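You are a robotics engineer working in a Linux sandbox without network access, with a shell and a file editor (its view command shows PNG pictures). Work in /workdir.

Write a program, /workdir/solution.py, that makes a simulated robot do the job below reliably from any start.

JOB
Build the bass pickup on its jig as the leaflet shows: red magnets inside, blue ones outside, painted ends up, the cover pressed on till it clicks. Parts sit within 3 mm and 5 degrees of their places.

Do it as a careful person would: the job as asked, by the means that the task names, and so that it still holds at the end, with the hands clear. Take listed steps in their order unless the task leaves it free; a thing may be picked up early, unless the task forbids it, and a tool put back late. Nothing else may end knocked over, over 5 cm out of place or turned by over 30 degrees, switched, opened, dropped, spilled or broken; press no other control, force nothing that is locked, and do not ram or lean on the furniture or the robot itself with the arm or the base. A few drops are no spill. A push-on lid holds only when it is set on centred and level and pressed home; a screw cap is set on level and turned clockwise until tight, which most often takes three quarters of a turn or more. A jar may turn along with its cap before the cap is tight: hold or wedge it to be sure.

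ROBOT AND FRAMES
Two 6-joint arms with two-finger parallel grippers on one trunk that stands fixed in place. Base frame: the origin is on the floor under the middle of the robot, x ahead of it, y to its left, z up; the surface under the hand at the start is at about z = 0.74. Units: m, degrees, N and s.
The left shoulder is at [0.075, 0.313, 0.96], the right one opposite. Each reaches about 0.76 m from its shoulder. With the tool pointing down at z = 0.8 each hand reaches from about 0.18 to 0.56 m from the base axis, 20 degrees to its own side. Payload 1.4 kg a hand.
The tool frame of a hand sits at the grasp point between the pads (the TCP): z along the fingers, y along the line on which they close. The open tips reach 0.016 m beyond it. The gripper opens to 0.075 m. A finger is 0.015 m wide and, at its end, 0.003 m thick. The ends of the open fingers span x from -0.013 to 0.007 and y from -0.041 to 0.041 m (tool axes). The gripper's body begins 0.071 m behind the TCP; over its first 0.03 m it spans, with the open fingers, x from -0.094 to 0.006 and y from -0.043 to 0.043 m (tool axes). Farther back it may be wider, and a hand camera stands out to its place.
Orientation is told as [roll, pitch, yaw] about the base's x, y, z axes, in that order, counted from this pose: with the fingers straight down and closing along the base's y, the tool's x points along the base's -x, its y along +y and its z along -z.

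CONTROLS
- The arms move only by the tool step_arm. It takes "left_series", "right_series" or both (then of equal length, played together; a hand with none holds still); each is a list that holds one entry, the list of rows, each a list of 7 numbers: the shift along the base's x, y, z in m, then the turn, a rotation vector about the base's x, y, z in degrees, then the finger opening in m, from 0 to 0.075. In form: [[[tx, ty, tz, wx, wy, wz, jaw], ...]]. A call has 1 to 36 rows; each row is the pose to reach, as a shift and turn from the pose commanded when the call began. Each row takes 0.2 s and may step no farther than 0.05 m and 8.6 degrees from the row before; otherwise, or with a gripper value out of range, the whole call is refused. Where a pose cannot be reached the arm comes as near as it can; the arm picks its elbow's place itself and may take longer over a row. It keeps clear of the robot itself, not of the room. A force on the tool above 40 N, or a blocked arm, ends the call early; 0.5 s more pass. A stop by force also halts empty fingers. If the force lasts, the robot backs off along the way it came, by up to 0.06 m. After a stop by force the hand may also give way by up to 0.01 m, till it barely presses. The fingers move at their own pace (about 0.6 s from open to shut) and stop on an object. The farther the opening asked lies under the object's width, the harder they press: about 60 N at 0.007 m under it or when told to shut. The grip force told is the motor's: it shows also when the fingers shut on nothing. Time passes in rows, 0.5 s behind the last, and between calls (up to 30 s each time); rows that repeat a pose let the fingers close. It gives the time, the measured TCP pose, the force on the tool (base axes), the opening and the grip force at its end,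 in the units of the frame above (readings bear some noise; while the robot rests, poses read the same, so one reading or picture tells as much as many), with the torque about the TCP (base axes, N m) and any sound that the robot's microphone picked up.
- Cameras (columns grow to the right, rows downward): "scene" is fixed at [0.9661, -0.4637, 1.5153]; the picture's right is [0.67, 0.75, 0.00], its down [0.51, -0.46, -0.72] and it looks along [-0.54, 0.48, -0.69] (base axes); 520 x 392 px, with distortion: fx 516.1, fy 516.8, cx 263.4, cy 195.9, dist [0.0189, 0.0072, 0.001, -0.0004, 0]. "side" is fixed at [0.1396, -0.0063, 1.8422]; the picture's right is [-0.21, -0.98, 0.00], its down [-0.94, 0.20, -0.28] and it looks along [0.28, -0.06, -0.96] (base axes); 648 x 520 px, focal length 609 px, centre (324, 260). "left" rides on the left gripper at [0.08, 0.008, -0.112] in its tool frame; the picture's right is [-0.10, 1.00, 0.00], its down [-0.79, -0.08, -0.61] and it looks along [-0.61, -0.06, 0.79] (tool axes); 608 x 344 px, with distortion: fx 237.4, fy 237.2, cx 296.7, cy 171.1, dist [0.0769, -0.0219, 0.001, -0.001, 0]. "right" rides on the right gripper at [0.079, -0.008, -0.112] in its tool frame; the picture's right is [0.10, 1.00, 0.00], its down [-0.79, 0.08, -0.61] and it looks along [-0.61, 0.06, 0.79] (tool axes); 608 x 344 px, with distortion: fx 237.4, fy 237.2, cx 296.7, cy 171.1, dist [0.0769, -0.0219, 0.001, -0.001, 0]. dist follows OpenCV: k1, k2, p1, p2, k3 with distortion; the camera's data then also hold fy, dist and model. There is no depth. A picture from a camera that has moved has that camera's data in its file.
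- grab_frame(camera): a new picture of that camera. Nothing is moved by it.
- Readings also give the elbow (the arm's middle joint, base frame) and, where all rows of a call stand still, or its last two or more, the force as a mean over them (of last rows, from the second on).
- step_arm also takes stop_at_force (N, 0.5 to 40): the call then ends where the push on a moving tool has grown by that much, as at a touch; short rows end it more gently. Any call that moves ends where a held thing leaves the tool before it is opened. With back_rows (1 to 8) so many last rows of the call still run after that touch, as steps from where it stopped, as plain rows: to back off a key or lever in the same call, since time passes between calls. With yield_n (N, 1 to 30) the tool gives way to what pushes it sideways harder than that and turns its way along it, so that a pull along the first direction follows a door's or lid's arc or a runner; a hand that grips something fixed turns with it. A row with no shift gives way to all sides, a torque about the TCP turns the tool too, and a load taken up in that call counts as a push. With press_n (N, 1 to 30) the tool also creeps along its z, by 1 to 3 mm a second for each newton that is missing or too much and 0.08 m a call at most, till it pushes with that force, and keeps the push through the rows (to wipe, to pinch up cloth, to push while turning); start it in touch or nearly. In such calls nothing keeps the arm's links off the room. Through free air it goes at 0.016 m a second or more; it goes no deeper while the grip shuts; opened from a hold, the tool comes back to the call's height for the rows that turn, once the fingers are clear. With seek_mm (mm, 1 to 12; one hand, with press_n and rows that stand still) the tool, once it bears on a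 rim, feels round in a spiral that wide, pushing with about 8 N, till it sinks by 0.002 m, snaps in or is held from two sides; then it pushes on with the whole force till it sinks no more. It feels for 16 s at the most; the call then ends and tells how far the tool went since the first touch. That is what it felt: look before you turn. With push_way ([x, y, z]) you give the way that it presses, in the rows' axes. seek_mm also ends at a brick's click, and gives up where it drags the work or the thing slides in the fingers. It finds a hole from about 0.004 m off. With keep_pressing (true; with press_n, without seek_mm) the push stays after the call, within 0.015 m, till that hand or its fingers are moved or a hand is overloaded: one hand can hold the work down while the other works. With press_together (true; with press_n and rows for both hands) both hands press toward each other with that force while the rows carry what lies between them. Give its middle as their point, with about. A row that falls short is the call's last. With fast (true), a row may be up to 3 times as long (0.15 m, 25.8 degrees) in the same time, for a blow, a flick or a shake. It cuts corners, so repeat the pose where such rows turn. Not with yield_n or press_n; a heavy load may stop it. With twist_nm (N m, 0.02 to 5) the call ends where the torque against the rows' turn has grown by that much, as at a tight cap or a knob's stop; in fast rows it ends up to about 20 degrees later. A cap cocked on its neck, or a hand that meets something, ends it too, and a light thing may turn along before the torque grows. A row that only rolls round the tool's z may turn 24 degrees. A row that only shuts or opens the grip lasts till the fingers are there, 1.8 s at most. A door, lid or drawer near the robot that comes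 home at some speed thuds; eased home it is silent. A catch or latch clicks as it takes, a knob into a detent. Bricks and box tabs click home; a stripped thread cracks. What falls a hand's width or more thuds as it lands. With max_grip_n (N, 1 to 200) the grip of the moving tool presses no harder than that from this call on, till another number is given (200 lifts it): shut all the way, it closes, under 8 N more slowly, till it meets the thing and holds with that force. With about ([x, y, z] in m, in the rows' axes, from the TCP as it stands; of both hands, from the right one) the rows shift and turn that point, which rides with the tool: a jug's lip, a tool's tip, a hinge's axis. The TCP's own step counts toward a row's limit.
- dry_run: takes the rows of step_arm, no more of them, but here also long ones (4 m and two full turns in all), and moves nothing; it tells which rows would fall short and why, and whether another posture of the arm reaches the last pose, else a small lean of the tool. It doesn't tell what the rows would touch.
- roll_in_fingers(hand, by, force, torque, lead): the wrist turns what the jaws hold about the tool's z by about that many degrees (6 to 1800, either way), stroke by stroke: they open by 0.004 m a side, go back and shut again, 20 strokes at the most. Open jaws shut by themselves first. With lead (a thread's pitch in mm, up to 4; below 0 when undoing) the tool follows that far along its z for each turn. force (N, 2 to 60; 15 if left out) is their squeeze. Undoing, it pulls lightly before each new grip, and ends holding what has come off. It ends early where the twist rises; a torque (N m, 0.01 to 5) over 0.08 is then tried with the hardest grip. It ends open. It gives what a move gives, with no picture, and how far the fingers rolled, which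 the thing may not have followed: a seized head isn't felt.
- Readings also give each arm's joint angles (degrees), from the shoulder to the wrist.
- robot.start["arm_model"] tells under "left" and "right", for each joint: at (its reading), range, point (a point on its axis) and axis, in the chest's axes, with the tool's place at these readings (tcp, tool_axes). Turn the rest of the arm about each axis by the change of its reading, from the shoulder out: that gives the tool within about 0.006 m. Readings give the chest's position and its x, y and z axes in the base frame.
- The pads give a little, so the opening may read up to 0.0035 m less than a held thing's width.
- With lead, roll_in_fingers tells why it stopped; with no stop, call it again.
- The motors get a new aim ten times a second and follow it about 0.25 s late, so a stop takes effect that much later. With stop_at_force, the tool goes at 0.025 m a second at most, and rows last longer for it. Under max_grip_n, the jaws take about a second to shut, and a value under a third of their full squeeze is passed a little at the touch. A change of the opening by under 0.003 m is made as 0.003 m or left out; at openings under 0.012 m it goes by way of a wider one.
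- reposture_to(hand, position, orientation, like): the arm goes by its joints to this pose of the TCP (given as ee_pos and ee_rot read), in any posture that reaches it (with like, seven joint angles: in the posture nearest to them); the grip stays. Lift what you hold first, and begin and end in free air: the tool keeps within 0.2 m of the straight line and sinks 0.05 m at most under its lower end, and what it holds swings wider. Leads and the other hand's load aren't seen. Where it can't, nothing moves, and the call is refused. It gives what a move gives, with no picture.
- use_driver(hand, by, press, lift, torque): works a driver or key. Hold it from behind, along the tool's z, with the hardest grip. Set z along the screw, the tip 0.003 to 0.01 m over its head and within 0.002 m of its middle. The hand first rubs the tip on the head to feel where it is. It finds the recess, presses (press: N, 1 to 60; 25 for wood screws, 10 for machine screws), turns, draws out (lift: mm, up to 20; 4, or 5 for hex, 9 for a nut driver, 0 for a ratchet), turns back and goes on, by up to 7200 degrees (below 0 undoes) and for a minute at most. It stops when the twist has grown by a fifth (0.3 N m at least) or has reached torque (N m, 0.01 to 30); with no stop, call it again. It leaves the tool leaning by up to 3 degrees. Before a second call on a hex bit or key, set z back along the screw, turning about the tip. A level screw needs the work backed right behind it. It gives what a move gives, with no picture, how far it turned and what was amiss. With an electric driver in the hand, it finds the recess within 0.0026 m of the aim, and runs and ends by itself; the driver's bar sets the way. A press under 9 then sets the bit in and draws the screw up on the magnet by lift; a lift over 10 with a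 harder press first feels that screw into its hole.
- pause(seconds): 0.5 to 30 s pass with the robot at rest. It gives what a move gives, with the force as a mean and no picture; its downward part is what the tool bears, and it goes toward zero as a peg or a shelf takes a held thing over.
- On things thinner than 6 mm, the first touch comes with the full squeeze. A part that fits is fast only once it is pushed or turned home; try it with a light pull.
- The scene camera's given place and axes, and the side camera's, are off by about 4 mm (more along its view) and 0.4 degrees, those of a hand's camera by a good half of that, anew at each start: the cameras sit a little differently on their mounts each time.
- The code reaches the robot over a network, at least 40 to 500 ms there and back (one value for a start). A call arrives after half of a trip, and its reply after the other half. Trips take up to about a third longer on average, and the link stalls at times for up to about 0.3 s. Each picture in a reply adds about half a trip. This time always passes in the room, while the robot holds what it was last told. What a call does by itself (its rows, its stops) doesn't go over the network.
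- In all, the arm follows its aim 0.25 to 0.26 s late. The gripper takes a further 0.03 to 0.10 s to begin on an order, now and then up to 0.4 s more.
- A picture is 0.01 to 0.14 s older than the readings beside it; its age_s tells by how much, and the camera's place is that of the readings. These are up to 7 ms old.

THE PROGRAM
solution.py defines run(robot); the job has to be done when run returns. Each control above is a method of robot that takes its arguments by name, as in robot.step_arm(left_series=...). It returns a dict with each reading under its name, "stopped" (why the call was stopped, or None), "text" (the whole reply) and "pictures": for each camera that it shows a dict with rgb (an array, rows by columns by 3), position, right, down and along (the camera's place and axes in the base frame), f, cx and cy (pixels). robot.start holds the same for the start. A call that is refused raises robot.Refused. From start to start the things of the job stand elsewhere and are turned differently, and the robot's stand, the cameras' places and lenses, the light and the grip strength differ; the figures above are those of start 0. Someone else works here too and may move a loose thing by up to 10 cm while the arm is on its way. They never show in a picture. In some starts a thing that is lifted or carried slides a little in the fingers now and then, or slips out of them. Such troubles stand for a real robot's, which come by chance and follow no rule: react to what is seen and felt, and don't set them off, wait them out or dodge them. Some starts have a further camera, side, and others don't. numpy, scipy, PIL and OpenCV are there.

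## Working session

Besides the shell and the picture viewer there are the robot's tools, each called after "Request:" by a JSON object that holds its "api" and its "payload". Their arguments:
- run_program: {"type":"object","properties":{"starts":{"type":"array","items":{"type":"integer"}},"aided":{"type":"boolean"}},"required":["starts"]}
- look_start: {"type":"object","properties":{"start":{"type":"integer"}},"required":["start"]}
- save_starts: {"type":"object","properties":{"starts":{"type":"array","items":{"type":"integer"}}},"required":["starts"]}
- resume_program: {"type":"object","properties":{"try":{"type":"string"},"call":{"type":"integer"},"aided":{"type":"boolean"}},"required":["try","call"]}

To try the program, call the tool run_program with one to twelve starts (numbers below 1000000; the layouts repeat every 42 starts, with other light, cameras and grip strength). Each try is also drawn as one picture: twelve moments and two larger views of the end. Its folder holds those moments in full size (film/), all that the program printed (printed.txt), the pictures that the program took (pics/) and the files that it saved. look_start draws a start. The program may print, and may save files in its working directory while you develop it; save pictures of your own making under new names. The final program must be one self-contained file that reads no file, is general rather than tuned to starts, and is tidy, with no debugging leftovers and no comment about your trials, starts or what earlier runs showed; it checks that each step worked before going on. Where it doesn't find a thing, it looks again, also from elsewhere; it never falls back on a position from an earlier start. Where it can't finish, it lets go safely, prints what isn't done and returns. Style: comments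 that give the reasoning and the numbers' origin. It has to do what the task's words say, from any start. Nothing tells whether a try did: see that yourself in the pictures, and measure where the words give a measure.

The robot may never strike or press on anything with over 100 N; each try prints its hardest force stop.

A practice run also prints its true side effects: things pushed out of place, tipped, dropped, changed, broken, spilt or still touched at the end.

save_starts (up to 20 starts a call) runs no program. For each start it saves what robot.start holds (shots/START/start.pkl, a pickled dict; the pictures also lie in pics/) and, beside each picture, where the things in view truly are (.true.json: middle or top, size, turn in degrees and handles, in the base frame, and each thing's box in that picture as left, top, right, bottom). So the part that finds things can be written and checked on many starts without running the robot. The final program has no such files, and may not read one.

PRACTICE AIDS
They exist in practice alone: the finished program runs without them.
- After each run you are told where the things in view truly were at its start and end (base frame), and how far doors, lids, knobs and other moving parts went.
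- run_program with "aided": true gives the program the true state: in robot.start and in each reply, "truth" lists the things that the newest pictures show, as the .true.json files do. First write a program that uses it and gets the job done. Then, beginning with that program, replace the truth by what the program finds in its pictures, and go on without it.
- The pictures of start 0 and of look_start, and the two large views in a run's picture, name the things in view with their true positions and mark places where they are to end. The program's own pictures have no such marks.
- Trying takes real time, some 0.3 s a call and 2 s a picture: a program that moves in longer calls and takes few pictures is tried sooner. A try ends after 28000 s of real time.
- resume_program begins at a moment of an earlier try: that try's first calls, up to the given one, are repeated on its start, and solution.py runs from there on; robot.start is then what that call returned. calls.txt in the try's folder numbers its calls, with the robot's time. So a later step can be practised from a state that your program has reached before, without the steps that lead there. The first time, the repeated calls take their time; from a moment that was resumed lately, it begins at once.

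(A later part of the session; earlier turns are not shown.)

```bash
cd /workdir && cat src/2_view.py src/2b_belief.py
```

```text
# ---------------------------------------------------------------- pictures

PLAN_STEP = 2.0                     # mm per cell in top views of the table
PLAN_X = np.arange(220.0, 800.0, PLAN_STEP)
PLAN_Y = np.arange(-640.0, 640.0, PLAN_STEP)
PLAN = np.stack(np.meshgrid(PLAN_X, PLAN_Y, indexing="ij"), -1)


def sample(image, pixels, smooth=cv2.INTER_LINEAR, border=cv2.BORDER_CONSTANT):
    """The image's values at pixels (... x n x 2)."""
    if pixels.size == 0:
        return np.zeros(pixels.shape[:-1] + image.shape[2:])
    grid = np.clip(pixels, -99, 9999).astype(np.float32).reshape(-1, pixels.shape[-2], 2)
    return cv2.remap(image, grid, None, smooth, borderMode=border).reshape(pixels.shape[:-1] + image.shape[2:])


class Fit:
    """Where a shape lies in a camera: pose, what the edges tell of its twist (an inverse
    covariance), the share of its edges and of its colour that were found, and the share in sight."""

    def __init__(self, pose, information=np.zeros((6, 6)), edges=0.0, colour=0.0, seen=0.0):
        self.pose, self.information = pose, information
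        self.edges, self.colour, self.seen = edges, colour, seen
        self.surprise = 0.0         # squared deviations from the expected pose, if there is one

    @property
    def good(self):
        return self.edges > 0.55 and self.colour > 0.25 and self.seen > 0.2 and self.surprise < 50

    @property
    def merit(self):
        return (self.edges + 0.3 * self.colour) * min(self.seen + 0.5, 1)


class Placed:
    """Something that has a pose in the room."""
    pose = None

    def nudge(self, twist):
        self.pose = self.pose @ from_twist(twist)


class View(Placed):
    """One picture of a hand camera. pose is the camera's best known place in the room. With
    gripper (the camera's pose on the tool, the opening) the hand's own parts are left out."""

    def __init__(self, picture, gripper=None, wood=None):
        self.image = np.asarray(picture["rgb"], np.float32)
        self.focal = np.array([picture["f"], picture.get("fy", picture["f"])])
        self.centre = np.array([picture["cx"], picture["cy"]])
        self.distortion = np.array(picture.get("dist", np.zeros(5)), float)
        self.clear = self._not_gripper(*gripper) if gripper else np.ones(self.image.shape[:2], np.float32)
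        self.tones, self.wood = self._tones(wood)
        self.held, self._likeness = [], {}      # held: the shape and pose of a part in the hand
        blurred = cv2.GaussianBlur(self.image, (0, 0), 1.3)
        across, down = (cv2.Sobel(blurred, -1, a, 1 - a) / 8 for a in (1, 0))
        self.slopes = np.dstack([(a * b).sum(2) * self.clear for a, b in ((across, across), (across, down), (down, down))])

    def project(self, points):
        """Pixels of points given in the camera's axes."""
        depth = np.maximum(points[..., 2], 1.0)
        x, y = points[..., 0] / depth, points[..., 1] / depth
        square = np.minimum(x * x + y * y, 3.0)         # the lens model folds back outside the picture
        k1, k2, p1, p2, k3 = self.distortion
        radial = 1 + square * (k1 + square * (k2 + square * k3))
        return np.stack([x * radial + 2 * p1 * x * y + p2 * (square + 2 * x * x),
                         y * radial + 2 * p2 * x * y + p1 * (square + 2 * y * y)], -1) * self.focal + self.centre

    def pixels(self, points):
        """Pixels of points given in the room."""
        return self.project((np.asarray(points) - self.pose[:3, 3]) @ self.pose[:3, :3])

    def ground(self, pixel, height):
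        """The point in the room at that height which the pixel shows."""
        ray = np.array([0.0, 0.0, 100.0])
        for _ in range(12):
            ray[:2] += 0.85 * ray[2] * (pixel - self.project(ray)) / self.focal
        ray = self.pose[:3, :3] @ ray
        return self.pose[:3, 3] + ray * (height - self.pose[2, 3]) / min(ray[2], -1e-3)

    def _not_gripper(self, mount, gap):
        solids = [np.array([(x, y, z) for x in (-95, 9) for y in (-57, 57) for z in (-61, -75)])]
        for side in (-1, 1):
            sections = [finger_section(z, gap, side) for z in FINGER[:, 0]]
            solids += [np.vstack(pair) for pair in zip(sections, sections[1:])]
        mask = np.ones(self.image.shape[:2], np.uint8)
        for solid in solids:
            outline = self.project(apply(inv(mount), solid)).round().astype(np.int32)
            cv2.fillConvexPoly(mask, cv2.convexHull(outline), 0)
        return cv2.erode(mask, np.ones((5, 5)), borderValue=0).astype(np.float32)

    def _tones(self, wood):
        """Each pixel's colour relative to the wood. The wood's hue is taken from a picture that
        is mostly table and then handed on; its brightness follows the camera's exposure."""
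        red, green, blue = np.log(cv2.GaussianBlur(self.image, (0, 0), 0.7) + 4).transpose(2, 0, 1)
        tones = np.dstack([red - green, blue - green, green])
        open_tones = tones[self.clear > 0]
        if wood is None:
            wood = np.median(open_tones[open_tones[:, 0] - open_tones[:, 1] > 0.25], 0)
        wooden = open_tones[(np.abs(open_tones - wood) < (0.07, 0.12, 0.7)).all(1)]
        if len(wooden) > 5000:
            wood = np.r_[wood[:2], np.percentile(wooden[:, 2], 65)]
        red, blue, green = (tones - wood).astype(np.float32).transpose(2, 0, 1)
        return np.dstack([red, blue, red + 0.65 * blue, green]), wood

    def likeness(self, colour):
        """How well each pixel matches a colour, from 0 to 1."""
        if colour not in self._likeness:
            low, high = np.float32(COLOURS[colour]).T
            inside = np.minimum(self.tones - low, high - self.tones) / COLOUR_SOFTNESS
            self._likeness[colour] = np.clip(0.5 + 0.5 * inside.min(2), 0, 1) * self.clear
        return self._likeness[colour]

    def shows(self, points, blockers=()):
        """Which points (camera axes) are in the picture and behind neither the gripper nor one
        of the blockers (shape, pose in the camera), each taken as a box."""
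        shown = (sample(self.clear, self.project(points)) > 0.99) & (points[:, 2] > 30)
        shown &= (points[:, :2] ** 2).sum(1) < 2.9 * points[:, 2] ** 2
        for shape, pose in blockers:
            back = inv(pose)
            rays = points @ back[:3, :3].T + 1e-9
            low, high = shape.corners(1.5)[[0, -1]] + [0.5 * UP, -0.7 * UP]
            a, b = (low - back[:3, 3]) / rays, (high - back[:3, 3]) / rays
            enter, leave = np.minimum(a, b).max(1), np.maximum(a, b).min(1)
            shown &= ~((enter < leave) & (enter < 1) & (leave > 0))
        return shown

    def outline(self, shape, pose, blockers=()):
        """The shape's edge points in sight: in its own axes, their pixels, the edge's normal in
        the picture, their weights, and the share they make of all that face the camera."""
        local, along, face_a, face_b, wall = np.split(shape.edges[:, :15], 5, 1)
        crease, foot = shape.edges[:, 15:].T > 0
        to_eye = inv(pose)[:3, 3] - local
        sees_a, sees_b = (face_a * to_eye).sum(1) > 0, (face_b * to_eye).sum(1) > 0
        pixels = self.project(apply(pose, local))
        run = self.project(apply(pose, local + 0.1 * along)) - pixels
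        normals = run[:, ::-1] * (1, -1) / (norm(run, axis=1, keepdims=True) + 1e-9)
        # Rims less than 3.5 pixels apart blur into one edge, which lies less surely at the upper one.
        apart = np.abs(((self.project(apply(pose, local + wall)) - pixels) * normals).sum(1)) * sees_b
        merged = (apart < 3.5) & (apart > 0)
        weights = np.where(merged, 1 / (1 + (apart / 0.8) ** 2), np.where(foot, 0.3, 1.0))
        facing = ((sees_a != sees_b) | (sees_a & crease)) & ~(merged & foot)
        points = apply(pose, local)
        keep = facing & self.shows(points, blockers)
        return local[keep], self.project(points[keep]), normals[keep], weights[keep], keep.sum() / max(facing.sum(), 1)

    def edge_offsets(self, pixels, normals, reach):
        """How far along each normal the likeliest edge lies, and its steepness (levels per pixel)."""
        offsets = np.arange(-reach - 3, reach + 3.01, 0.5)
        sideways = np.array([-1.0, 0.0, 1.0])[:, None, None] * (normals[:, ::-1] * (1, -1))
        lines = (pixels + sideways)[:, :, None] + offsets[:, None] * normals[:, None]
        profiles = sample(self.image, lines, cv2.INTER_CUBIC, cv2.BORDER_REPLICATE).mean(0)
        steep = 2 * norm(gaussian_filter1d(profiles, 1.4, axis=1, order=1), axis=2)[:, 5:-5]
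        offsets = offsets[6:-6]
        before, here, after = steep[:, :-2], steep[:, 1:-1], steep[:, 2:]
        peaks = here * ((here >= before) & (here > after))
        best = np.arange(len(pixels)), (peaks * np.exp(-0.5 * (offsets / reach) ** 2)).argmax(1)
        bend = np.minimum(before[best] - 2 * here[best] + after[best], -1e-6)
        return offsets[best[1]] + np.clip(0.25 * (before[best] - after[best]) / bend, -0.25, 0.25), peaks[best]

    def facing(self, surface, pose, blockers):
        """Those of the points (with normals) that are in sight."""
        points, normals = np.split(surface, 2, 1)
        return points[(((inv(pose)[:3, 3] - points) * normals).sum(1) > 0) & self.shows(apply(pose, points), blockers)]

    def colour_at(self, colour, poses, points):
        if colour is None or len(points) == 0:
            return 0.5
        return sample(self.likeness(colour), self.project(apply(poses, points))).mean(-1)

    def search(self, shape, pose, covariance, blockers):
        """The pose, within the covariance, that best fits the patch of colour and the blurred
        edges. Found by drawing many poses and narrowing in on the best of them. The colour
        pulls from afar and so leads at first; the edges are more exact and take over."""
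        random = np.random.default_rng(0)
        mean, scatter, stiffness = np.zeros(6), 1.5 * covariance, inv(covariance)
        for count, lead in zip((900, 600, 500, 400, 300, 300, 250, 200, 200, 150, 150, 150), np.linspace(1, 0.2, 12)):
            middle = pose @ from_twist(mean)
            local, _, normals, _, _ = self.outline(shape, middle, blockers)
            if len(local) < 8:
                break
            local, (across, down) = local[::1 + len(local) // 110], normals[::1 + len(local) // 110].T
            twists = mean + random.standard_normal((count, 6)) @ np.linalg.cholesky(scatter).T
            poses = pose @ from_twist(twists)
            slopes = sample(self.slopes, self.project(apply(poses, local)))
            steep = np.sqrt(np.abs(slopes[..., 0] * across ** 2 + 2 * slopes[..., 1] * across * down + slopes[..., 2] * down ** 2))
            inside, outside = (self.colour_at(shape.colour, poses, self.facing(surface, middle, blockers))
                               for surface in (shape.skin, shape.halo))
            scores = (steep / (steep + 8)).mean(1) + lead * (inside - outside) - 0.004 * ((twists @ stiffness) * twists).sum(1)
            best = twists[np.argsort(-scores)[:max(count // 20, 20)]]
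            mean, scatter = best.mean(0), 0.75 * np.cov(best.T) + 0.25 * scatter
        return pose @ from_twist(mean)

    def polish(self, shape, start, expected, covariance, blockers):
        """Robust least squares on the edges from the start pose, held toward the expected one."""
        pose, stiffness, nudges = start, inv(covariance), np.eye(6) * [0.01, 0.01, 0.01, 1e-4, 1e-4, 1e-4]
        for reach in (3.0, 2.0, 1.5, 1.5):
            local, pixels, normals, weights, seen = self.outline(shape, pose, blockers)
            if len(local) < 8:
                return Fit(expected)
            offsets, steep = self.edge_offsets(pixels, normals, reach)
            moved = self.project(apply(pose @ from_twist(nudges), local)) - pixels
            slopes = (moved * normals).sum(2).T / np.diag(nudges)
            # Neighbouring points share their errors, so all together count as 30 of 0.25 pixel.
            trust = weights * np.clip((steep - 3) / 9, 0, 1) * min(1, 30 / len(local)) / 0.25 ** 2
            prior, change = to_twist(inv(expected) @ pose), np.zeros(6)
            for width in reach * np.array([0.6, 0.4, 0.3, 0.25, 0.25]):
                robust = trust / (1 + ((offsets - slopes @ change) / width) ** 2)
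                information = slopes.T @ (slopes * robust[:, None])
                change = np.linalg.solve(information + stiffness, slopes.T @ (robust * offsets) - stiffness @ prior)
            pose = pose @ from_twist(change)
        found = (np.abs(offsets - slopes @ change) < 0.5 + 0.3 / np.sqrt(weights)) & (steep > 4)
        colour = self.colour_at(shape.colour, pose, self.facing(shape.skin, pose, blockers))
        return Fit(pose, information, np.average(found, weights=np.sqrt(weights)), colour, seen)

    def fit(self, shape, expected, covariance, blockers=()):
        """Measures a shape that is expected at a pose (camera axes) with that covariance."""
        near = self.polish(shape, expected, expected, covariance, blockers)
        if near.seen == 0 or near.edges > 0.9:
            return near
        far = self.polish(shape, self.search(shape, expected, covariance, blockers), expected, covariance, blockers)
        return far if far.merit > near.merit else near

    def spots(self, colour):
        """The middles of lone patches of a colour that have about the size of a magnet's end."""
        likeness = self.likeness(colour)
        count, labels, boxes, middles = cv2.connectedComponentsWithStats((likeness > 0.5).astype(np.uint8))
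        spots = []
        for label in range(1, count):
            if boxes[label, 4] < 6:
                continue
            rows, columns = np.nonzero(labels == label)
            middle = self.ground(middles[label], TABLE + 18)
            sight = self.pose[:3, 3] - middle
            across = np.cross(sight, self.pose[:3, 1]) / norm(np.cross(sight, self.pose[:3, 1]))
            axes = self.pixels(middle + [across, np.cross(sight, across) / norm(sight)]) - middles[label]
            extent = 4 * np.sqrt(np.linalg.eigvalsh(np.cov((np.c_[columns, rows] @ inv(axes)).T)).clip(0))
            if 8 < extent[1] < 18 and extent[0] > 2.5:
                spots.append(middles[label])
        return np.array(spots).reshape(-1, 2)


def top_view(views, colour, height):
    """A map of the table at a height: +1 where the views show the colour, -1 where they show
    bare wood, -0.3 for other things (which may lie on top) and 0 where none of them sees."""
    total, count = np.zeros(PLAN.shape[:2], np.float32), np.zeros(PLAN.shape[:2], np.float32)
    for view in views:
        pixels = view.pixels(np.dstack([PLAN, np.full(PLAN.shape[:2], height)]))
        total += sample(1.3 * view.likeness(colour) - 0.7 * view.likeness("wood") - 0.3 * view.clear, pixels)
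        count += sample(view.clear, pixels)
    return total / np.maximum(count, 1)


def patches(views, shape, height, count):
    """The level poses at that height in which the shape's top best covers its colour, with
    something else all round it, best first. Their y points away from the robot, as the boards' does."""
    length, width, thickness = shape.size
    plan = top_view(views, shape.colour, height + thickness)
    radius = int((np.hypot(length, width) / 2 + 14) / PLAN_STEP)
    x, y = np.mgrid[-radius:radius + 1, -radius:radius + 1] * PLAN_STEP
    yaws, scores = np.arange(-180, 0, 7.5) * DEG, []
    for yaw in yaws:
        outside = np.maximum(np.abs(x * np.cos(yaw) + y * np.sin(yaw)) - length / 2,
                             np.abs(y * np.cos(yaw) - x * np.sin(yaw)) - width / 2)
        body, rim = (outside < -1) & (outside > -25), (outside > 2) & (outside < 12)
        scores.append(cv2.filter2D(plan, -1, body / body.sum(), borderType=cv2.BORDER_CONSTANT)
                      - cv2.filter2D(plan.clip(0), -1, rim / rim.sum(), borderType=cv2.BORDER_CONSTANT))
    best, turn, found = np.max(scores, 0), np.argmax(scores, 0), []
    while len(found) < count and best.max() > 0.05:
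        cell = np.unravel_index(best.argmax(), best.shape)
        found.append(flat(*PLAN[cell], height, yaws[turn[cell]]))
        best[norm(PLAN - PLAN[cell], axis=2) < 0.8 * width] = 0
    return found


# ---------------------------------------------------------------- what is believed

class Belief:
    """One Kalman filter over all that is in doubt: the joints' offsets, the things' poses and
    the cameras' poses in the pictures still in use. Each such item has six numbers and a method
    nudge. Whatever is measured in a picture thus also corrects the arm that took it."""

    def __init__(self):
        self.items, self.doubt = [], np.zeros((0, 0))

    def slots(self, item):
        return 6 * self.items.index(item) + np.arange(6)

    def rates(self, *sources):
        rates = np.zeros((6, len(self.doubt)))
        for item, block in sources:
            rates[:, self.slots(item)] = block
        return rates

    def drop(self, item):
        if item in self.items:
            self.doubt = np.delete(np.delete(self.doubt, self.slots(item), 0), self.slots(item), 1)
            self.items.remove(item)

    def add(self, item, covariance, *sources):
        """Takes in an item with a doubt of its own and that of its sources (item, rates)."""
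        self.drop(item)
        rates = self.rates(*sources)
        shared = rates @ self.doubt
        self.doubt = np.block([[self.doubt, shared.T], [shared, shared @ rates.T + covariance]])
        self.items.append(item)

    def loosen(self, item, covariance):
        self.doubt[np.ix_(self.slots(item), self.slots(item))] += covariance

    def fade(self, offsets, kept):
        offsets.values = offsets.values * kept
        self.doubt[self.slots(offsets)] *= kept
        self.doubt[:, self.slots(offsets)] *= kept
        self.loosen(offsets, offsets.covariance * (1 - kept ** 2))

    def between(self, view, thing):
        """How the thing's pose in the view depends on all items, and its covariance. To that
        comes what a fit is off by however sharp the picture, more so from afar."""
        rates = self.rates((thing, np.eye(6)), (view, -carried(view.pose, thing.pose)))
        distance = norm((view.pose - thing.pose)[:3, 3])
        return rates, rates @ self.doubt @ rates.T + spread(0.1, 0.1, 0.2, 0.3, 0.15, 0.1) * (distance / 150) ** 2

    def learn(self, view, thing, fit):
        """Takes in a fit that was held toward the expected pose with the covariance above."""
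        rates, covariance = self.between(view, thing)
        gain, rest = self.doubt @ rates.T, fit.pose
        for _ in range(2):          # twice, as large turns are not quite linear
            weighed = np.linalg.solve(covariance, to_twist(inv(thing.pose) @ view.pose @ rest))
            for item, change in zip(self.items, (gain @ weighed).reshape(-1, 6)):
                item.nudge(change)
            rest = rest @ from_twist((rates @ gain - covariance) @ weighed)
        self.doubt -= gain @ fit.information @ inv(covariance @ fit.information + np.eye(6)) @ gain.T
        self.doubt = (self.doubt + self.doubt.T) / 2
```

```bash
cd /workdir && cat src/3_arm.py
```

```text
# ---------------------------------------------------------------- the arms

JOINTS = [0, 1, 3, 4, 5, 6]         # of the seven readings the third is no joint

# How far each joint trails its aim while it slides (friction over stiffness), as measured.
LAG = np.array([0.45, 1.35, 0.8, 0.7, 0.72, 0.65]) * DEG
STIFFNESS = np.array([80, 80, 80, 10, 10, 10]) * 1000.0     # N mm per radian, from pushes on the table


class Offsets:
    """What is to be added to the readings of six joints."""

    def __init__(self, covariance):
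        self.values, self.covariance = np.zeros(6), covariance

    def nudge(self, change):
        self.values = self.values + change


class Arm:
    """One arm: its kinematics, its camera, and moves that allow for the joints' friction."""

    def __init__(self, robot, name, belief):
        self.robot, self.name, self.belief, self.side = robot, name, belief, 1 if name == "left" else -1
        start = robot.start
        model, chest = start["arm_model"][name], np.eye(4)
        chest[:3, :3], chest[:3, 3] = np.transpose(start["chest axes"]), 1000 * np.array(start["chest position"])
        self.zero, self.limits = (np.array(model[key])[JOINTS] * DEG for key in ("at", "range"))
        self.points = apply(chest, 1000 * np.array(model["point"])[JOINTS])
        self.axes = np.array(model["axis"])[JOINTS] @ chest[:3, :3].T
        self.axes /= norm(self.axes, axis=1, keepdims=True)
        self.generators = np.zeros((6, 4, 4))
        self.generators[:, :3, :3] = np.cross(np.eye(3), self.axes[:, None])
        self.generators[:, :3, 3] = np.cross(self.points, self.axes)
        self.rest = chest @ rigid(1000 * np.array(model["tcp"]), turn_of(np.transpose(model["tool_axes"])))

        # The readings are off by a few mm but by up to 6 degrees at the fingertips, as the task
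        # says. Fixed joint offsets of that effect explain it, but for a share that goes with posture.
        working = np.array([10, 45, 70, 65, 90, 10]) * DEG
        per_twist = inv(self.rates(self.forward(working)[0], working))
        self.bias = Offsets(per_twist @ spread(4, 4, 4, 2.2, 2.8, 3) @ per_twist.T)
        self.sag = Offsets(np.eye(6) * (0.3 * DEG) ** 2)
        for offsets in (self.bias, self.sag):
            belief.add(offsets, offsets.covariance)
        self.take_reading(start)
        self.aim, self.last_seen = self.q.copy(), self.q.copy()
        self.command, self.command_known = self.forward(self.q)[0], False
        self.opening, self.wood = 75.0, None
        self.load = self.hold = None        # the part in the hand, and its pose in the tool's axes
        self.told_mounts, self.mount, self.mount_seen = [], None, False
        self.take_picture(start["pictures"][name])

    # -- kinematics

    def forward(self, q):
        """The tool's pose at joint angles q (... x 6), and each joint's axis and a point on it."""
        pose, axes, points = np.eye(4), [], []
        angles = (q - self.zero)[..., None, None]
        for j, generator in enumerate(self.generators):
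            angle = angles[..., j, :, :]
            pose = pose @ (np.eye(4) + np.sin(angle) * generator + (1 - np.cos(angle)) * (generator @ generator))
            axes.append(pose[..., :3, :3] @ self.axes[j])
            points.append(point(pose, self.points[j]))
        return pose @ self.rest, np.stack(axes, -2), np.stack(points, -2)

    def inverse(self, poses, q=None):
        """Joint angles for the pose(s), regardless of limits, and how far they miss (mm).
        Without a first guess it starts from a bent arm that points at the pose."""
        if q is None:
            reach = poses[..., :2, 3] - self.points[0, :2]
            swing = -np.arctan2(reach[..., 1], reach[..., 0])
            roll = swing + np.arctan2(poses[..., 0, 1], poses[..., 1, 1])
            q = np.stack(np.broadcast_arrays(swing, 50 * DEG, 75 * DEG, 55 * DEG, 90 * DEG, roll), -1)
        for _ in range(25):
            pose, axes, points = self.forward(q)
            error = np.concatenate([(poses - pose)[..., :3, 3], 200 * turn_of(poses @ np.swapaxes(pose * [1, 1, 1, 0], -1, -2))], -1)
            if np.abs(error).max() < 0.01:
                break
            rates = np.concatenate([np.cross(axes, pose[..., None, :3, 3] - points), 200 * axes], -1)
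            change = np.linalg.solve(rates @ np.swapaxes(rates, -1, -2) + 20 * np.eye(6), rates @ error[..., None])[..., 0]
            q = q + change * np.minimum(1, 0.4 / (np.abs(change).max(-1, keepdims=True) + 1e-9))
        return (q + np.pi) % (2 * np.pi) - np.pi, norm(error, axis=-1)

    def true(self, q=None):
        """The true joint angles at the readings q (by default the present ones)."""
        return (self.q if q is None else q) + self.bias.values + self.sag.values

    def pose(self, q=None):
        """Where the tool truly is when the joints read q."""
        return self.forward(self.true(q))[0]

    def rates(self, target, angles):
        """The twist of a pose that rides with the tool, per unit turn of each joint."""
        _, axes, points = self.forward(angles)
        return np.hstack([np.cross(axes, target[:3, 3] - points) @ target[:3, :3], axes @ target[:3, :3]]).T

    def joints(self, poses, near=None):
        """The readings at which the tool is truly at the pose(s), and the room left to the
        nearest limit in degrees (below 0: out of reach). The elbow is straight at 14 degrees;
        within 12 degrees of that it no longer governs the reach, so that counts as its limit."""
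        shift = self.bias.values + self.sag.values
        q, miss = self.inverse(poses, None if near is None else near + shift)
        q = q - shift
        low, high = q + np.minimum(shift, 0), q + np.maximum(shift, 0)      # of reading and true angle
        room = np.minimum(low - self.limits[:, 0], self.limits[:, 1] - high).min(-1)
        room = np.minimum(room, (low[..., 2] - 26 * DEG) / 2)
        return q, np.where(miss < 0.5, room / DEG, -99.0)

    def spheres(self, q, in_tool):
        """Spheres that ride with the tool, in the room, and the wrist's motor on either side."""
        pose, axes, _ = self.forward(self.true(q))
        motors = point(pose, (-44, 0, -166))[..., None, :] + np.array([[-65], [65]]) * axes[..., 4:5, :]
        middles = np.concatenate([apply(pose, in_tool[:, :3]), motors], -2)
        return np.concatenate([middles, np.broadcast_to(np.r_[in_tool[:, 3], 36, 36][:, None], middles.shape[:-1] + (1,))], -1)

    # -- readings and pictures

    def take_reading(self, reply):
        self.reply = reply
        self.q = np.array(reply[self.name + "_joint angles"])[JOINTS] * DEG
        self.gap = 1000 * reply[self.name + "_finger_gap"]

    def take_picture(self, picture):
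        """The camera's place, as told with a picture, shows whether a joint has slipped since the
        last reading. Its told place on the tool is the mean of all so far. It truly sits a few mm
        off that; its picture of the wide open fingers tells by how much."""
        axes = np.transpose([picture["right"], picture["down"], picture["along"]])
        camera = rigid(1000 * np.array(picture["position"]), turn_of(axes))
        tool = self.forward(self.q)[0]
        self.told_mounts.append(to_twist(inv(tool) @ camera))
        told = from_twist(np.mean(self.told_mounts, 0))
        rates, doubt = self.rates(tool, self.q), spread(0.4, 0.4, 0.4, 0.03, 0.03, 0.03) / (0.15 * DEG) ** 2
        self.q = self.q + rates.T @ np.linalg.solve(rates @ rates.T + doubt, to_twist(inv(tool) @ camera @ inv(told)))
        if not self.mount_seen:
            fit = View(picture).fit(finger_shape(self.gap), inv(told), spread(2.5, 2.5, 2.5, 0.1, 0.1, 0.1))
            self.mount_seen = self.gap > 70 and fit.edges > 0.85
            self.mount = inv(fit.pose) if self.mount_seen else told

    def look(self):
        """Takes a picture. The posture's share of the offsets fades as the joints move on."""
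        picture = self.robot.grab_frame(camera=self.name)["pictures"][self.name]
        self.take_picture(picture)
        self.belief.fade(self.sag, np.exp(-0.015 - np.abs(self.q - self.last_seen).max() / (40 * DEG)))
        view = View(picture, (self.mount, self.gap), self.wood)
        view.pose, self.wood, self.last_seen = self.pose() @ self.mount, view.wood, self.q.copy()
        rates = self.rates(view.pose, self.true())
        self.belief.add(view, spread(0.05, 0.05, 0.05, 0.01, 0.01, 0.01), (self.bias, rates), (self.sag, rates))
        return view

    # -- moves

    def send(self, aims, **options):
        """Gives the joints these aims, one per row. Returns whether all rows ran."""
        chain = [self.aim]
        for aim in aims:            # a row may be 50 mm and 8.6 degrees long
            step = to_twist(inv(self.forward(chain[-1])[0]) @ self.forward(aim)[0])
            chain += list(np.linspace(chain[-1], aim, int(max(norm(step[:3]) / 45, norm(step[3:]) / (7.5 * DEG))) + 2)[1:])
        chain = np.array(chain[1:])
        while len(chain):           # a call has 36 rows at most, and its turns stay unambiguous
            poses = self.forward(chain[:36])[0]
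            turns = turn_of(poses @ inv(self.command)) / DEG
            count = np.r_[norm(turns, axis=1) > 100, True].argmax()
            rows = np.c_[(poses - self.command)[:, :3, 3] / 1000, turns, np.full(len(poses), self.opening / 1000)]
            self.take_reading(self.robot.step_arm(**{self.name + "_series": [rows[:count].tolist()]}, **options))
            self.aim, self.command, chain = chain[count - 1], poses[count - 1], chain[count:]
            if self.reply["stopped"] or "out of reach" in self.reply["text"]:
                self.aim, self.command, self.command_known = self.q.copy(), self.forward(self.q)[0], False
                return False
        return True

    def follow(self, path, pace=30.0, **options):
        """Goes along a path of readings at up to pace mm a row, easing in and out. Each joint's
        aim leads by its lag, so that the joint itself keeps to the path."""
        path = np.vstack([self.q, path])
        poses = self.forward(path)[0]
        steps = to_twist(inv(poses[:-1]) @ poses[1:])
        along = np.r_[0, np.cumsum(np.maximum(norm(steps[:, :3], axis=1), 250 * norm(steps[:, 3:], axis=1)) + 1e-6)]
        count = int(1.3 * along[-1] / pace) + 4
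        speeds = np.minimum(np.minimum(np.arange(1, count + 1) / 2, np.arange(count, 0, -1) ** 2 / 16), 1)
        marks = np.r_[0, np.cumsum(speeds)] / speeds.sum() * along[-1]
        rows = np.transpose([np.interp(marks, along, joint) for joint in path.T])
        aims, ways = [], np.zeros(6)
        for row, step in zip(rows[1:], np.diff(rows, axis=0)):
            ways = np.where(np.abs(step) > 0.01 * DEG, np.sign(step), ways)
            aims.append(self.within_limits(row + self.bearing(row) + ways * LAG))
        return self.send(aims + aims[-1:], **options)

    def lead(self, q, local, force):
        """How far the aims must lead the joints to exert a force at a point of the tool."""
        pose, axes, points = self.forward(self.true(q))
        return (np.cross(point(pose, local) - points, force) * axes).sum(1) / STIFFNESS

    def bearing(self, q):
        """The lead that bears the part in the hand; the robot bears its own weight by itself."""
        return self.lead(q, self.hold[:3, 3], WEIGHT[self.load.shape.colour] * UP) if self.load else np.zeros(6)

    def settle_command(self):
        """Rows count from the commanded pose, which isn't told, neither at the start nor after a
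        stop. A move by the joints to where the hand already is sets it."""
        if not self.command_known:
            self.aim, self.command = self.q.copy(), self.forward(self.q)[0]
            angles = Rotation.from_matrix((self.command @ FINGERS_DOWN)[:3, :3]).as_euler("xyz", degrees=True)
            self.take_reading(self.robot.reposture_to(hand=self.name, position=(self.command[:3, 3] / 1000).tolist(), orientation=angles.tolist(),
                                                      like=self.reply[self.name + "_joint angles"]))
            self.command_known = True

    def within_limits(self, q):
        return np.clip(q, *(self.limits + [0.3 * DEG, -0.3 * DEG]).T)

    def line(self, start, end):
        """The readings along the straight line between two poses, as far as the limits allow."""
        turn, shift = turn_of(end @ inv(start)), (end - start)[:3, 3]
        shares = np.linspace(0, 1, int(norm(shift) / 12) + 3)[1:, None]
        poses = rigid(turn=shares * turn) @ start
        poses[:, :3, 3] = start[:3, 3] + shares * shift
        return self.within_limits(self.joints(poses)[0])

    def slide_to(self, pose, pace=12.0, **options):
        return self.follow(self.line(self.pose(), pose), pace, **options)

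    def twitch(self, change):
        """Turns some joints by a little. The others are aimed at where they are, so they stick."""
        return self.send([self.within_limits(self.q + self.bearing(self.q) + change + np.sign(change) * LAG)] * 3)

    def push(self, local, force):
        """Presses straight down with a point of the tool, on what it touches or nearly so."""
        lead = self.lead(self.q, local, -force * UP)
        lead[1] += LAG[1]
        return self.send(list(self.within_limits(np.linspace(self.aim, self.q + lead, 4)[[1, 2, 3, 3, 3]])))

    def grip(self, opening, **options):
        """Moves the fingers alone, with the joints at ease; the rows give them time."""
        self.opening = float(np.clip(opening, 0, 75))
        return self.send([self.within_limits(self.q)] * 4, **options)

    def body(self):
        """Spheres that fill the hand and points on the part in it, in the tool's axes."""
        spheres = hand_spheres(max(self.gap, self.opening))
        if self.load is None:
            return spheres
        length, width, height = self.load.shape.size
        box = [(x, y, z) for x in np.linspace(-length / 2, length / 2, 9) for y in (-width / 2, 0, width / 2) for z in (0, height)]
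        return np.vstack([spheres, np.c_[apply(self.hold, box), np.zeros(len(box))]])
```

```bash
cd /workdir && cat src/4_world.py src/5_plan.py
```

```text
# ---------------------------------------------------------------- the things on the table

# How far a thing may be from where it is put down in the belief (x, y, z in mm, then degrees).
ANYWHERE_LEVEL = spread(40, 40, 0.2, 0.05, 0.05, 15)
GUESSED_LEVEL = spread(7, 7, 0.3, 0.2, 0.2, 5)          # from its patch of colour alone
GUESSED_LEANING = spread(7, 7, 6, 12, 10, 7)            # likewise, and perhaps propped on an edge
SIGHTED_LEVEL = spread(3, 3, 0.1, 0.05, 0.05, 2)        # from its edges, in one picture from afar
SIGHTED_LEANING = spread(2, 2, 3, 6, 4, 3)
SIGHTED_UPRIGHT = spread(2.5, 2.5, 0.5, 0.3, 0.3, 0.01)
SIGHTED_LYING = spread(0.4, 3, 1.5, 8, 0.5, 0.01)
SEATED = spread(0.25, 0.25, 0.2, 0.3, 0.1, 0.25)        # the play of a part on its pins


class Thing(Placed):
    def __init__(self, name, shape):
        self.name, self.shape = name, shape


class Bench:
    """What is known of the table and the things on it."""

    def __init__(self):
        self.belief = Belief()
        self.jig = Thing("jig", JIG)
        self.boards = [Thing("plate board", PLATE_BOARD), Thing("magnet board", MAGNET_BOARD)]
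        self.plates = [Thing(name, shape) for name, shape in (("baseplate", BASEPLATE), ("coil", COIL), ("top plate", TOP_PLATE), ("cover", COVER))]
        self.magnets = [Thing(colour + " magnet", UPRIGHT_MAGNET[colour]) for colour in ("blue", "red", "red", "blue")]
        self.leaflet = None

    def known(self):
        return [thing for thing in [self.jig] + self.boards + self.plates + self.magnets if thing.pose is not None]

    def put(self, thing, pose, covariance, beside=None):
        """Notes a thing at a pose that is known, within the covariance, relative to another."""
        sources = [(beside, carried(beside.pose, pose))] if beside else []
        thing.pose = pose
        self.belief.add(thing, covariance, *sources)

    def forget(self, thing):
        thing.pose = None
        self.belief.drop(thing)

    def blockers(self, view, but=None):
        return view.held + [(thing.shape, inv(view.pose) @ thing.pose) for thing in self.known() if thing is not but]

    def measure(self, view, thing, start=None, slack=np.zeros((6, 6))):
        """Measures a thing and learns from it, if it is found where it may be; returns the fit.
        start: where in the camera it was sighted. slack: how far it may have been moved."""
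        expected, blockers = inv(view.pose) @ thing.pose, self.blockers(view, thing)
        covariance = self.belief.between(view, thing)[1] + slack
        if start is None:
            fit = view.fit(thing.shape, expected, covariance, blockers)
        else:
            fit = view.polish(thing.shape, start, expected, covariance, blockers)
        surprise = to_twist(inv(expected) @ fit.pose)
        fit.surprise = surprise @ np.linalg.solve(covariance, surprise)
        if fit.good:
            self.belief.loosen(thing, slack)
            self.belief.learn(view, thing, fit)
        return fit

    def sight_jig(self, view):
        """Looks for the jig all over a picture whose camera may be degrees off. The patch of
        colour gives the direction to it well, but not the distance."""
        jig, fits = self.jig, []
        for guess in patches([view], JIG, TABLE, 3):
            guess = inv(view.pose) @ guess
            away = np.r_[inv(guess)[:3, 3], 0, 0, 0]
            fits.append(view.fit(JIG, guess, spread(5, 5, 2, 3, 3, 5) + np.outer(away, away) * 0.06 ** 2, self.blockers(view, jig)))
        for fit in sorted(fits, key=lambda fit: -fit.merit):
            pose = view.pose @ fit.pose
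            if fit.good and fit.edges > 0.75 and fit.seen > 0.4:
                if jig.pose is None:
                    self.put(jig, flat(*pose[:2, 3], TABLE, yaw_of(pose)), ANYWHERE_LEVEL)
                if self.measure(view, jig, fit.pose).good:
                    return True
        return False

    def locate(self, views, shape, guesses, covariance):
        """The pose, near one of the guesses, that the views bear out best, and how well."""
        best = (None, 0.0)
        for guess in guesses:
            shown = [view.outline(shape, inv(view.pose) @ guess)[4] / norm((view.pose - guess)[:3, 3]) for view in views]
            nearest = [views[k] for k in np.argsort(shown)[::-1][:4] if shown[k] > 0]
            for view in nearest[:3]:
                fit = view.fit(shape, inv(view.pose) @ guess, covariance, self.blockers(view))
                if fit.good:
                    pose, support = view.pose @ fit.pose, 0.0
                    for other in nearest:
                        expected = inv(other.pose) @ pose
                        check = other.polish(shape, expected, expected, spread(1.5, 1.5, 1.5, 0.7, 0.7, 0.7), self.blockers(other))
                        support += check.seen * (check.edges + 0.3 * check.colour - 0.6)
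                    best = max(best, (pose, support), key=lambda found: found[1])
        return best

    def find_slabs(self, views):
        """Finds the plates and boards that aren't known. The boards come last, as the plates
        hide much of them. Whatever is found also helps to place the pictures."""
        for thing in self.plates + self.boards:
            if thing.pose is None:
                level = thing in self.boards
                guesses = patches(views, thing.shape, TABLE if level else TABLE + 11, 3)
                pose, support = self.locate(views, thing.shape, guesses, GUESSED_LEVEL if level else GUESSED_LEANING)
                if support > 0.3:
                    pose = flat(*pose[:2, 3], TABLE, yaw_of(pose)) if level else pose
                    self.put(thing, pose, SIGHTED_LEVEL if level else SIGHTED_LEANING, self.jig)
                    for view in views:
                        self.measure(view, thing)

    def floor(self, place):
        """The height at which a magnet would rest at this place."""
        heights = [TABLE]
        for thing in self.known():
            local, shape = point(inv(thing.pose), place), thing.shape
            if thing not in self.magnets and (np.abs(local[:2]) < shape.size[:2] / 2 - 1).all():
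                in_hole = any(np.hypot(local[0] - x, local[1] - y) < radius for x, y, radius in shape.holes if radius > 6)
                depth = in_hole * (MAGNET_HOLE_DEPTH if thing in self.boards else shape.size[2])
                heights.append(point(thing.pose, (*local[:2], shape.size[2] - depth))[2])
        return max(heights)

    def painted_ends(self, views, colour):
        """Points at which several views agree on a spot of the colour, the best borne out first."""
        spots, found = [view.spots(colour) for view in views], []
        for view, pixels in zip(views, spots):
            for pixel in pixels:
                points = np.array([view.ground(pixel, TABLE + height) for height in range(2, 60, 2)])
                votes = np.zeros(len(points))
                for other, seen in zip(views, spots):
                    miss = norm(other.pixels(points)[:, None] - seen, axis=2).min(1, initial=99)
                    shown = other.shows(apply(inv(other.pose), points + UP), self.blockers(other))
                    near = norm(points - other.pose[:3, 3], axis=1) < 380
                    votes += np.where(miss < 5, 1 - (miss / 6) ** 2, -0.5 * shown * near)
                found.append((votes.max(), points[votes.argmax()]))
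        return [place for votes, place in sorted(found, key=lambda item: -item[0]) if votes > 1.3]

    def find_magnets(self, views):
        """Finds the magnets that aren't known. One whose paint is near the floor is lying."""
        for colour, upright in UPRIGHT_MAGNET.items():
            wanted = [magnet for magnet in self.magnets if magnet.pose is None and magnet.shape.colour == colour]
            length = upright.size[2]
            for place in self.painted_ends(views, colour) if wanted else []:
                ends = [point(magnet.pose, (0, 0, magnet.shape.size[2] - 2)) for magnet in self.magnets if magnet.pose is not None]
                if not wanted or self.on_leaflet(place) or any(norm((end - place)[:2]) < 10 for end in ends):
                    continue
                floor = self.floor(place)
                if place[2] - floor > 14:
                    wanted[0].shape = upright
                    self.put(wanted.pop(0), flat(*place[:2], floor), SIGHTED_UPRIGHT, self.jig)
                    continue
                on_side = rigid(turn=(0, np.pi / 2, 0)) @ rigid((0, 0, 2 - length))
                guesses = [flat(*place[:2], floor + 6, yaw) @ on_side for yaw in np.arange(0, 360, 30) * DEG]
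                pose, support = self.locate(views, LYING_MAGNET[colour], guesses, SIGHTED_LYING)
                if support > 0.3:
                    wanted[0].shape = LYING_MAGNET[colour]
                    self.put(wanted.pop(0), pose, SIGHTED_LYING, self.jig)

    def find_leaflet(self, views):
        """The leaflet's foot is the first band of paper beyond the jig that is wider than the
        jig. Its ends are where wood is seen again; unseen table counts as leaflet."""
        paper = cv2.blur(top_view(views, "paper", TABLE), (3, 5), anchor=(1, 0))
        beyond = PLAN_X > self.jig.pose[0, 3] + 72
        rows = np.flatnonzero(beyond & ((paper > 0.55).sum(1) * PLAN_STEP > 260))
        foot, right, left = self.jig.pose[0, 3] + 80, PLAN_Y[0], PLAN_Y[-1]
        if len(rows):
            band = paper[rows[0] + 1]
            middle = np.median(PLAN_Y[paper[rows[0]] > 0.55])
            foot = PLAN_X[rows[0]] - 2
            right = PLAN_Y[(band < -0.5) & (PLAN_Y < middle)].max(initial=right)
            left = PLAN_Y[(band < -0.5) & (PLAN_Y > middle)].min(initial=left)
        # It leans back by 26 degrees and is 320 mm high; its stand is behind it.
        pose = rigid((foot, (left + right) / 2, TABLE), (0, 26 * DEG, 0)) @ rigid((75, 0, 0))
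        self.leaflet = Thing("leaflet", Shape((150, left - right, 320), None))
        self.put(self.leaflet, pose, SEATED, self.jig)

    def on_leaflet(self, place):
        return (np.abs(point(inv(self.leaflet.pose), place)[:2]) < self.leaflet.shape.size[:2] / 2 + 3).all()

    def clearance(self, spheres, but=None, table=TABLE):
        """The least distance between each set of spheres (... x n x 4: middle, radius) and the
        table or anything on it. Things count as boxes with round upright edges."""
        middles, radii = np.float32(spheres[..., :3]), np.float32(spheres[..., 3])
        least = (middles[..., 2] - table - radii).min(-1)
        for thing in self.known() + [self.leaflet] * (self.leaflet is not None):
            (length, width, height), back = thing.shape.size, np.float32(inv(thing.pose))
            boxes = [(0, 0, height / 2, length, width, height, thing.shape.corner)]
            boxes += [(x, y, height + high / 2, long, wide, high, 0) for x, y, long, wide, high in thing.shape.posts]
            local = middles @ back[:3, :3].T + back[:3, 3]
            for box in np.float32(boxes) if thing is not but else []:
                x, y, z = np.moveaxis(np.abs(local - box[:3]) - box[3:6] / 2, -1, 0)
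                side = np.hypot((x + box[6]).clip(0), (y + box[6]).clip(0)) - box[6]
                least = np.minimum(least, (np.hypot(side.clip(0), z.clip(0)) - radii).min(-1))
        return least


# ---------------------------------------------------------------- choosing how to hold a part

LEANS = np.arange(-52, 53, 4) * DEG
NEVER = 1e6                         # the cost of what can't be done
DETOUR = 5.0                        # the cost of setting a part down on the way
PLAY_TO_TAKE = 12.0                 # opening beyond a part's width: twice the arm's worst scatter a side
PLAY_TO_LEAVE = 5.0                 # just clear of it, as the pads spring back


def is_magnet(shape):
    return shape.size[0] == shape.size[1]


def symmetries(shape):
    """The turns about its upright axis that leave a part as it is."""
    return rigid(turn=np.outer(np.arange(0, 360, 15 if is_magnet(shape) else 180) * DEG, UP))


def grasps(shape):
    """The tool's poses in the part's axes (leans x kinds) and the cost of each. The fingers
    close across the part. Plates are best held a little toward the camera, which then sees past
    their near end, and thin ones with the fingertips below their underside."""
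    height = shape.size[2]
    if is_magnet(shape):
        kinds = [(0, height - 8, 0.0), (0, height - 6.5, 0.7)]
    else:
        levels = ((-2, 0.0), (0.4, 0.8)) if height < 6 else ((height - 11, 0.0), (height - 7, 1.0))
        kinds = [(x, z, cost + more) for x, cost in ((-10, 0), (-18, 0.4), (-2, 0.5), (8, 1.5), (-27, 2.5), (20, 4)) for z, more in levels]
    poses, costs = [], []
    for lean in LEANS:
        corner = 0 if is_magnet(shape) else 7.5 * abs(np.sin(lean))     # the fingertip's lower corner counts
        poses.append([tool_pose((x, 0, z + corner), 0, lean) @ rigid(-FINGERTIP) for x, z, _ in kinds])
        costs.append([cost + (lean / (20 * DEG)) ** 2 * (1 + (height < 6)) for _, _, cost in kinds])
    return np.array(poses), np.array(costs)


def effort(bench, arm, tools, gap, part):
    """The cost of coming down to each pose with the fingers that far apart: NEVER if it is out
    of reach or the hand would touch anything but the part, and more the nearer either is."""
    shape, tools = tools.shape[:-2], tools.reshape(-1, 4, 4)
    costs, hand = np.full(len(tools), NEVER), hand_spheres(gap)
    q, room = arm.joints(tools)
    open_ = np.flatnonzero(room > 1.5)
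    if len(open_):
        open_ = open_[bench.clearance(arm.spheres(q[open_], hand), part) > -0.1]
    if len(open_):
        room = np.minimum(room[open_], arm.joints(lifted(tools[open_], 35), q[open_])[1] + 1)
        spheres = arm.spheres(q[open_], hand)
        spare = np.min([bench.clearance(spheres + (0, 0, rise, 0), part) for rise in (4, 14, 30)], 0)
        cost = (np.maximum(12 - room, 0) / 5) ** 2 + np.maximum(3.5 - spare, 0) ** 2 / 2
        costs[open_] = np.where((room > 1.5) & (spare > 0), cost, NEVER)
    return costs.reshape(shape)


class Seat:
    """Where a part goes, relative to the thing that bears it. entry: how far above that it
    meets the pins or the bore that guide it; 0 for a place on the table."""

    def __init__(self, base, offset, entry=0.0):
        self.base, self.offset, self.entry = base, offset, entry

    @property
    def pose(self):
        return self.base.pose @ self.offset

    def release(self, shape):
        """The pose in which the part is let go. One that is guided slides the last few mm, which
        keeps the fingers off what lies under it and off the magnets beside it."""
        return lifted(self.pose, (5 if is_magnet(shape) else 3) if self.entry else 0.5)


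class Route:
    """One pick and place: the arm, the part's pose as it is taken (one of its symmetries), the
    tool's pose in those axes, and the seat."""

    def __init__(self, cost, arm, part, turn, grasp, seat):
        self.cost, self.arm, self.part, self.turn, self.grasp, self.seat = cost, arm, part, turn, grasp, seat

    @property
    def tool(self):
        return self.part.pose @ self.turn @ self.grasp


def resting_seats(bench, part):
    """Free places on the table between the robot and the jig, where both hands reach."""
    places = np.array([(x, y, TABLE) for x in range(310, 480, 20) for y in range(-160, 161, 20)], float)
    spare = bench.clearance(np.c_[places + 5 * UP, np.zeros(len(places))][:, None], part, table=0)
    costs = norm(places[:, :2] - (400, 0), axis=1) - 2 * np.minimum(spare, 90)
    costs[spare < part.shape.size[0] / 2 + 20] = NEVER
    seats = []
    for _ in range(3):
        if costs.min() < NEVER:
            place = places[costs.argmin()]
            costs[norm(places - place, axis=1) < 70] = NEVER
            yaws = [0] if is_magnet(part.shape) else np.arange(0, 180, 45) * DEG
            seats += [Seat(bench.jig, inv(bench.jig.pose) @ flat(*place, yaw)) for yaw in yaws]
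    return seats


def plan(bench, arms, part, seat, detours=True):
    """The cheapest way to bring a part to its seat. Where no grasp suits both ends, the route
    ends on the table, from where the part can be taken anew or by the other hand."""
    (tools, own), turns, width = grasps(part.shape), symmetries(part.shape), part.shape.size[1]

    def costs(arm, pose, play):     # symmetries x leans x kinds
        return effort(bench, arm, (pose @ turns)[:, None, None] @ tools, width + play, part)

    def best(arm, total, to):
        turn, lean, kind = np.unravel_index(total.argmin(), total.shape)
        return Route(total.min(), arm, part, turns[turn], tools[lean, kind], to)

    takes = {arm: costs(arm, part.pose, PLAY_TO_TAKE) + own for arm in arms}
    puts = {arm: costs(arm, seat.release(part.shape), PLAY_TO_LEAVE).min(0) for arm in arms}
    routes = [best(arm, takes[arm] + puts[arm], seat) for arm in arms]
    if detours and min(route.cost for route in routes) > 2 * DETOUR:
        for rest in resting_seats(bench, part):
            there = {arm: costs(arm, rest.pose, PLAY_TO_TAKE).min(0) for arm in arms}
            onward = min((there[arm] + own + puts[arm]).min() for arm in arms)
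            # Setting down goes with any grasp of a lean if it goes with the highest.
            routes += [best(arm, takes[arm] + there[arm].min(1, keepdims=True) + onward + DETOUR, rest) for arm in arms]
    return min(routes, key=lambda route: route.cost)
```

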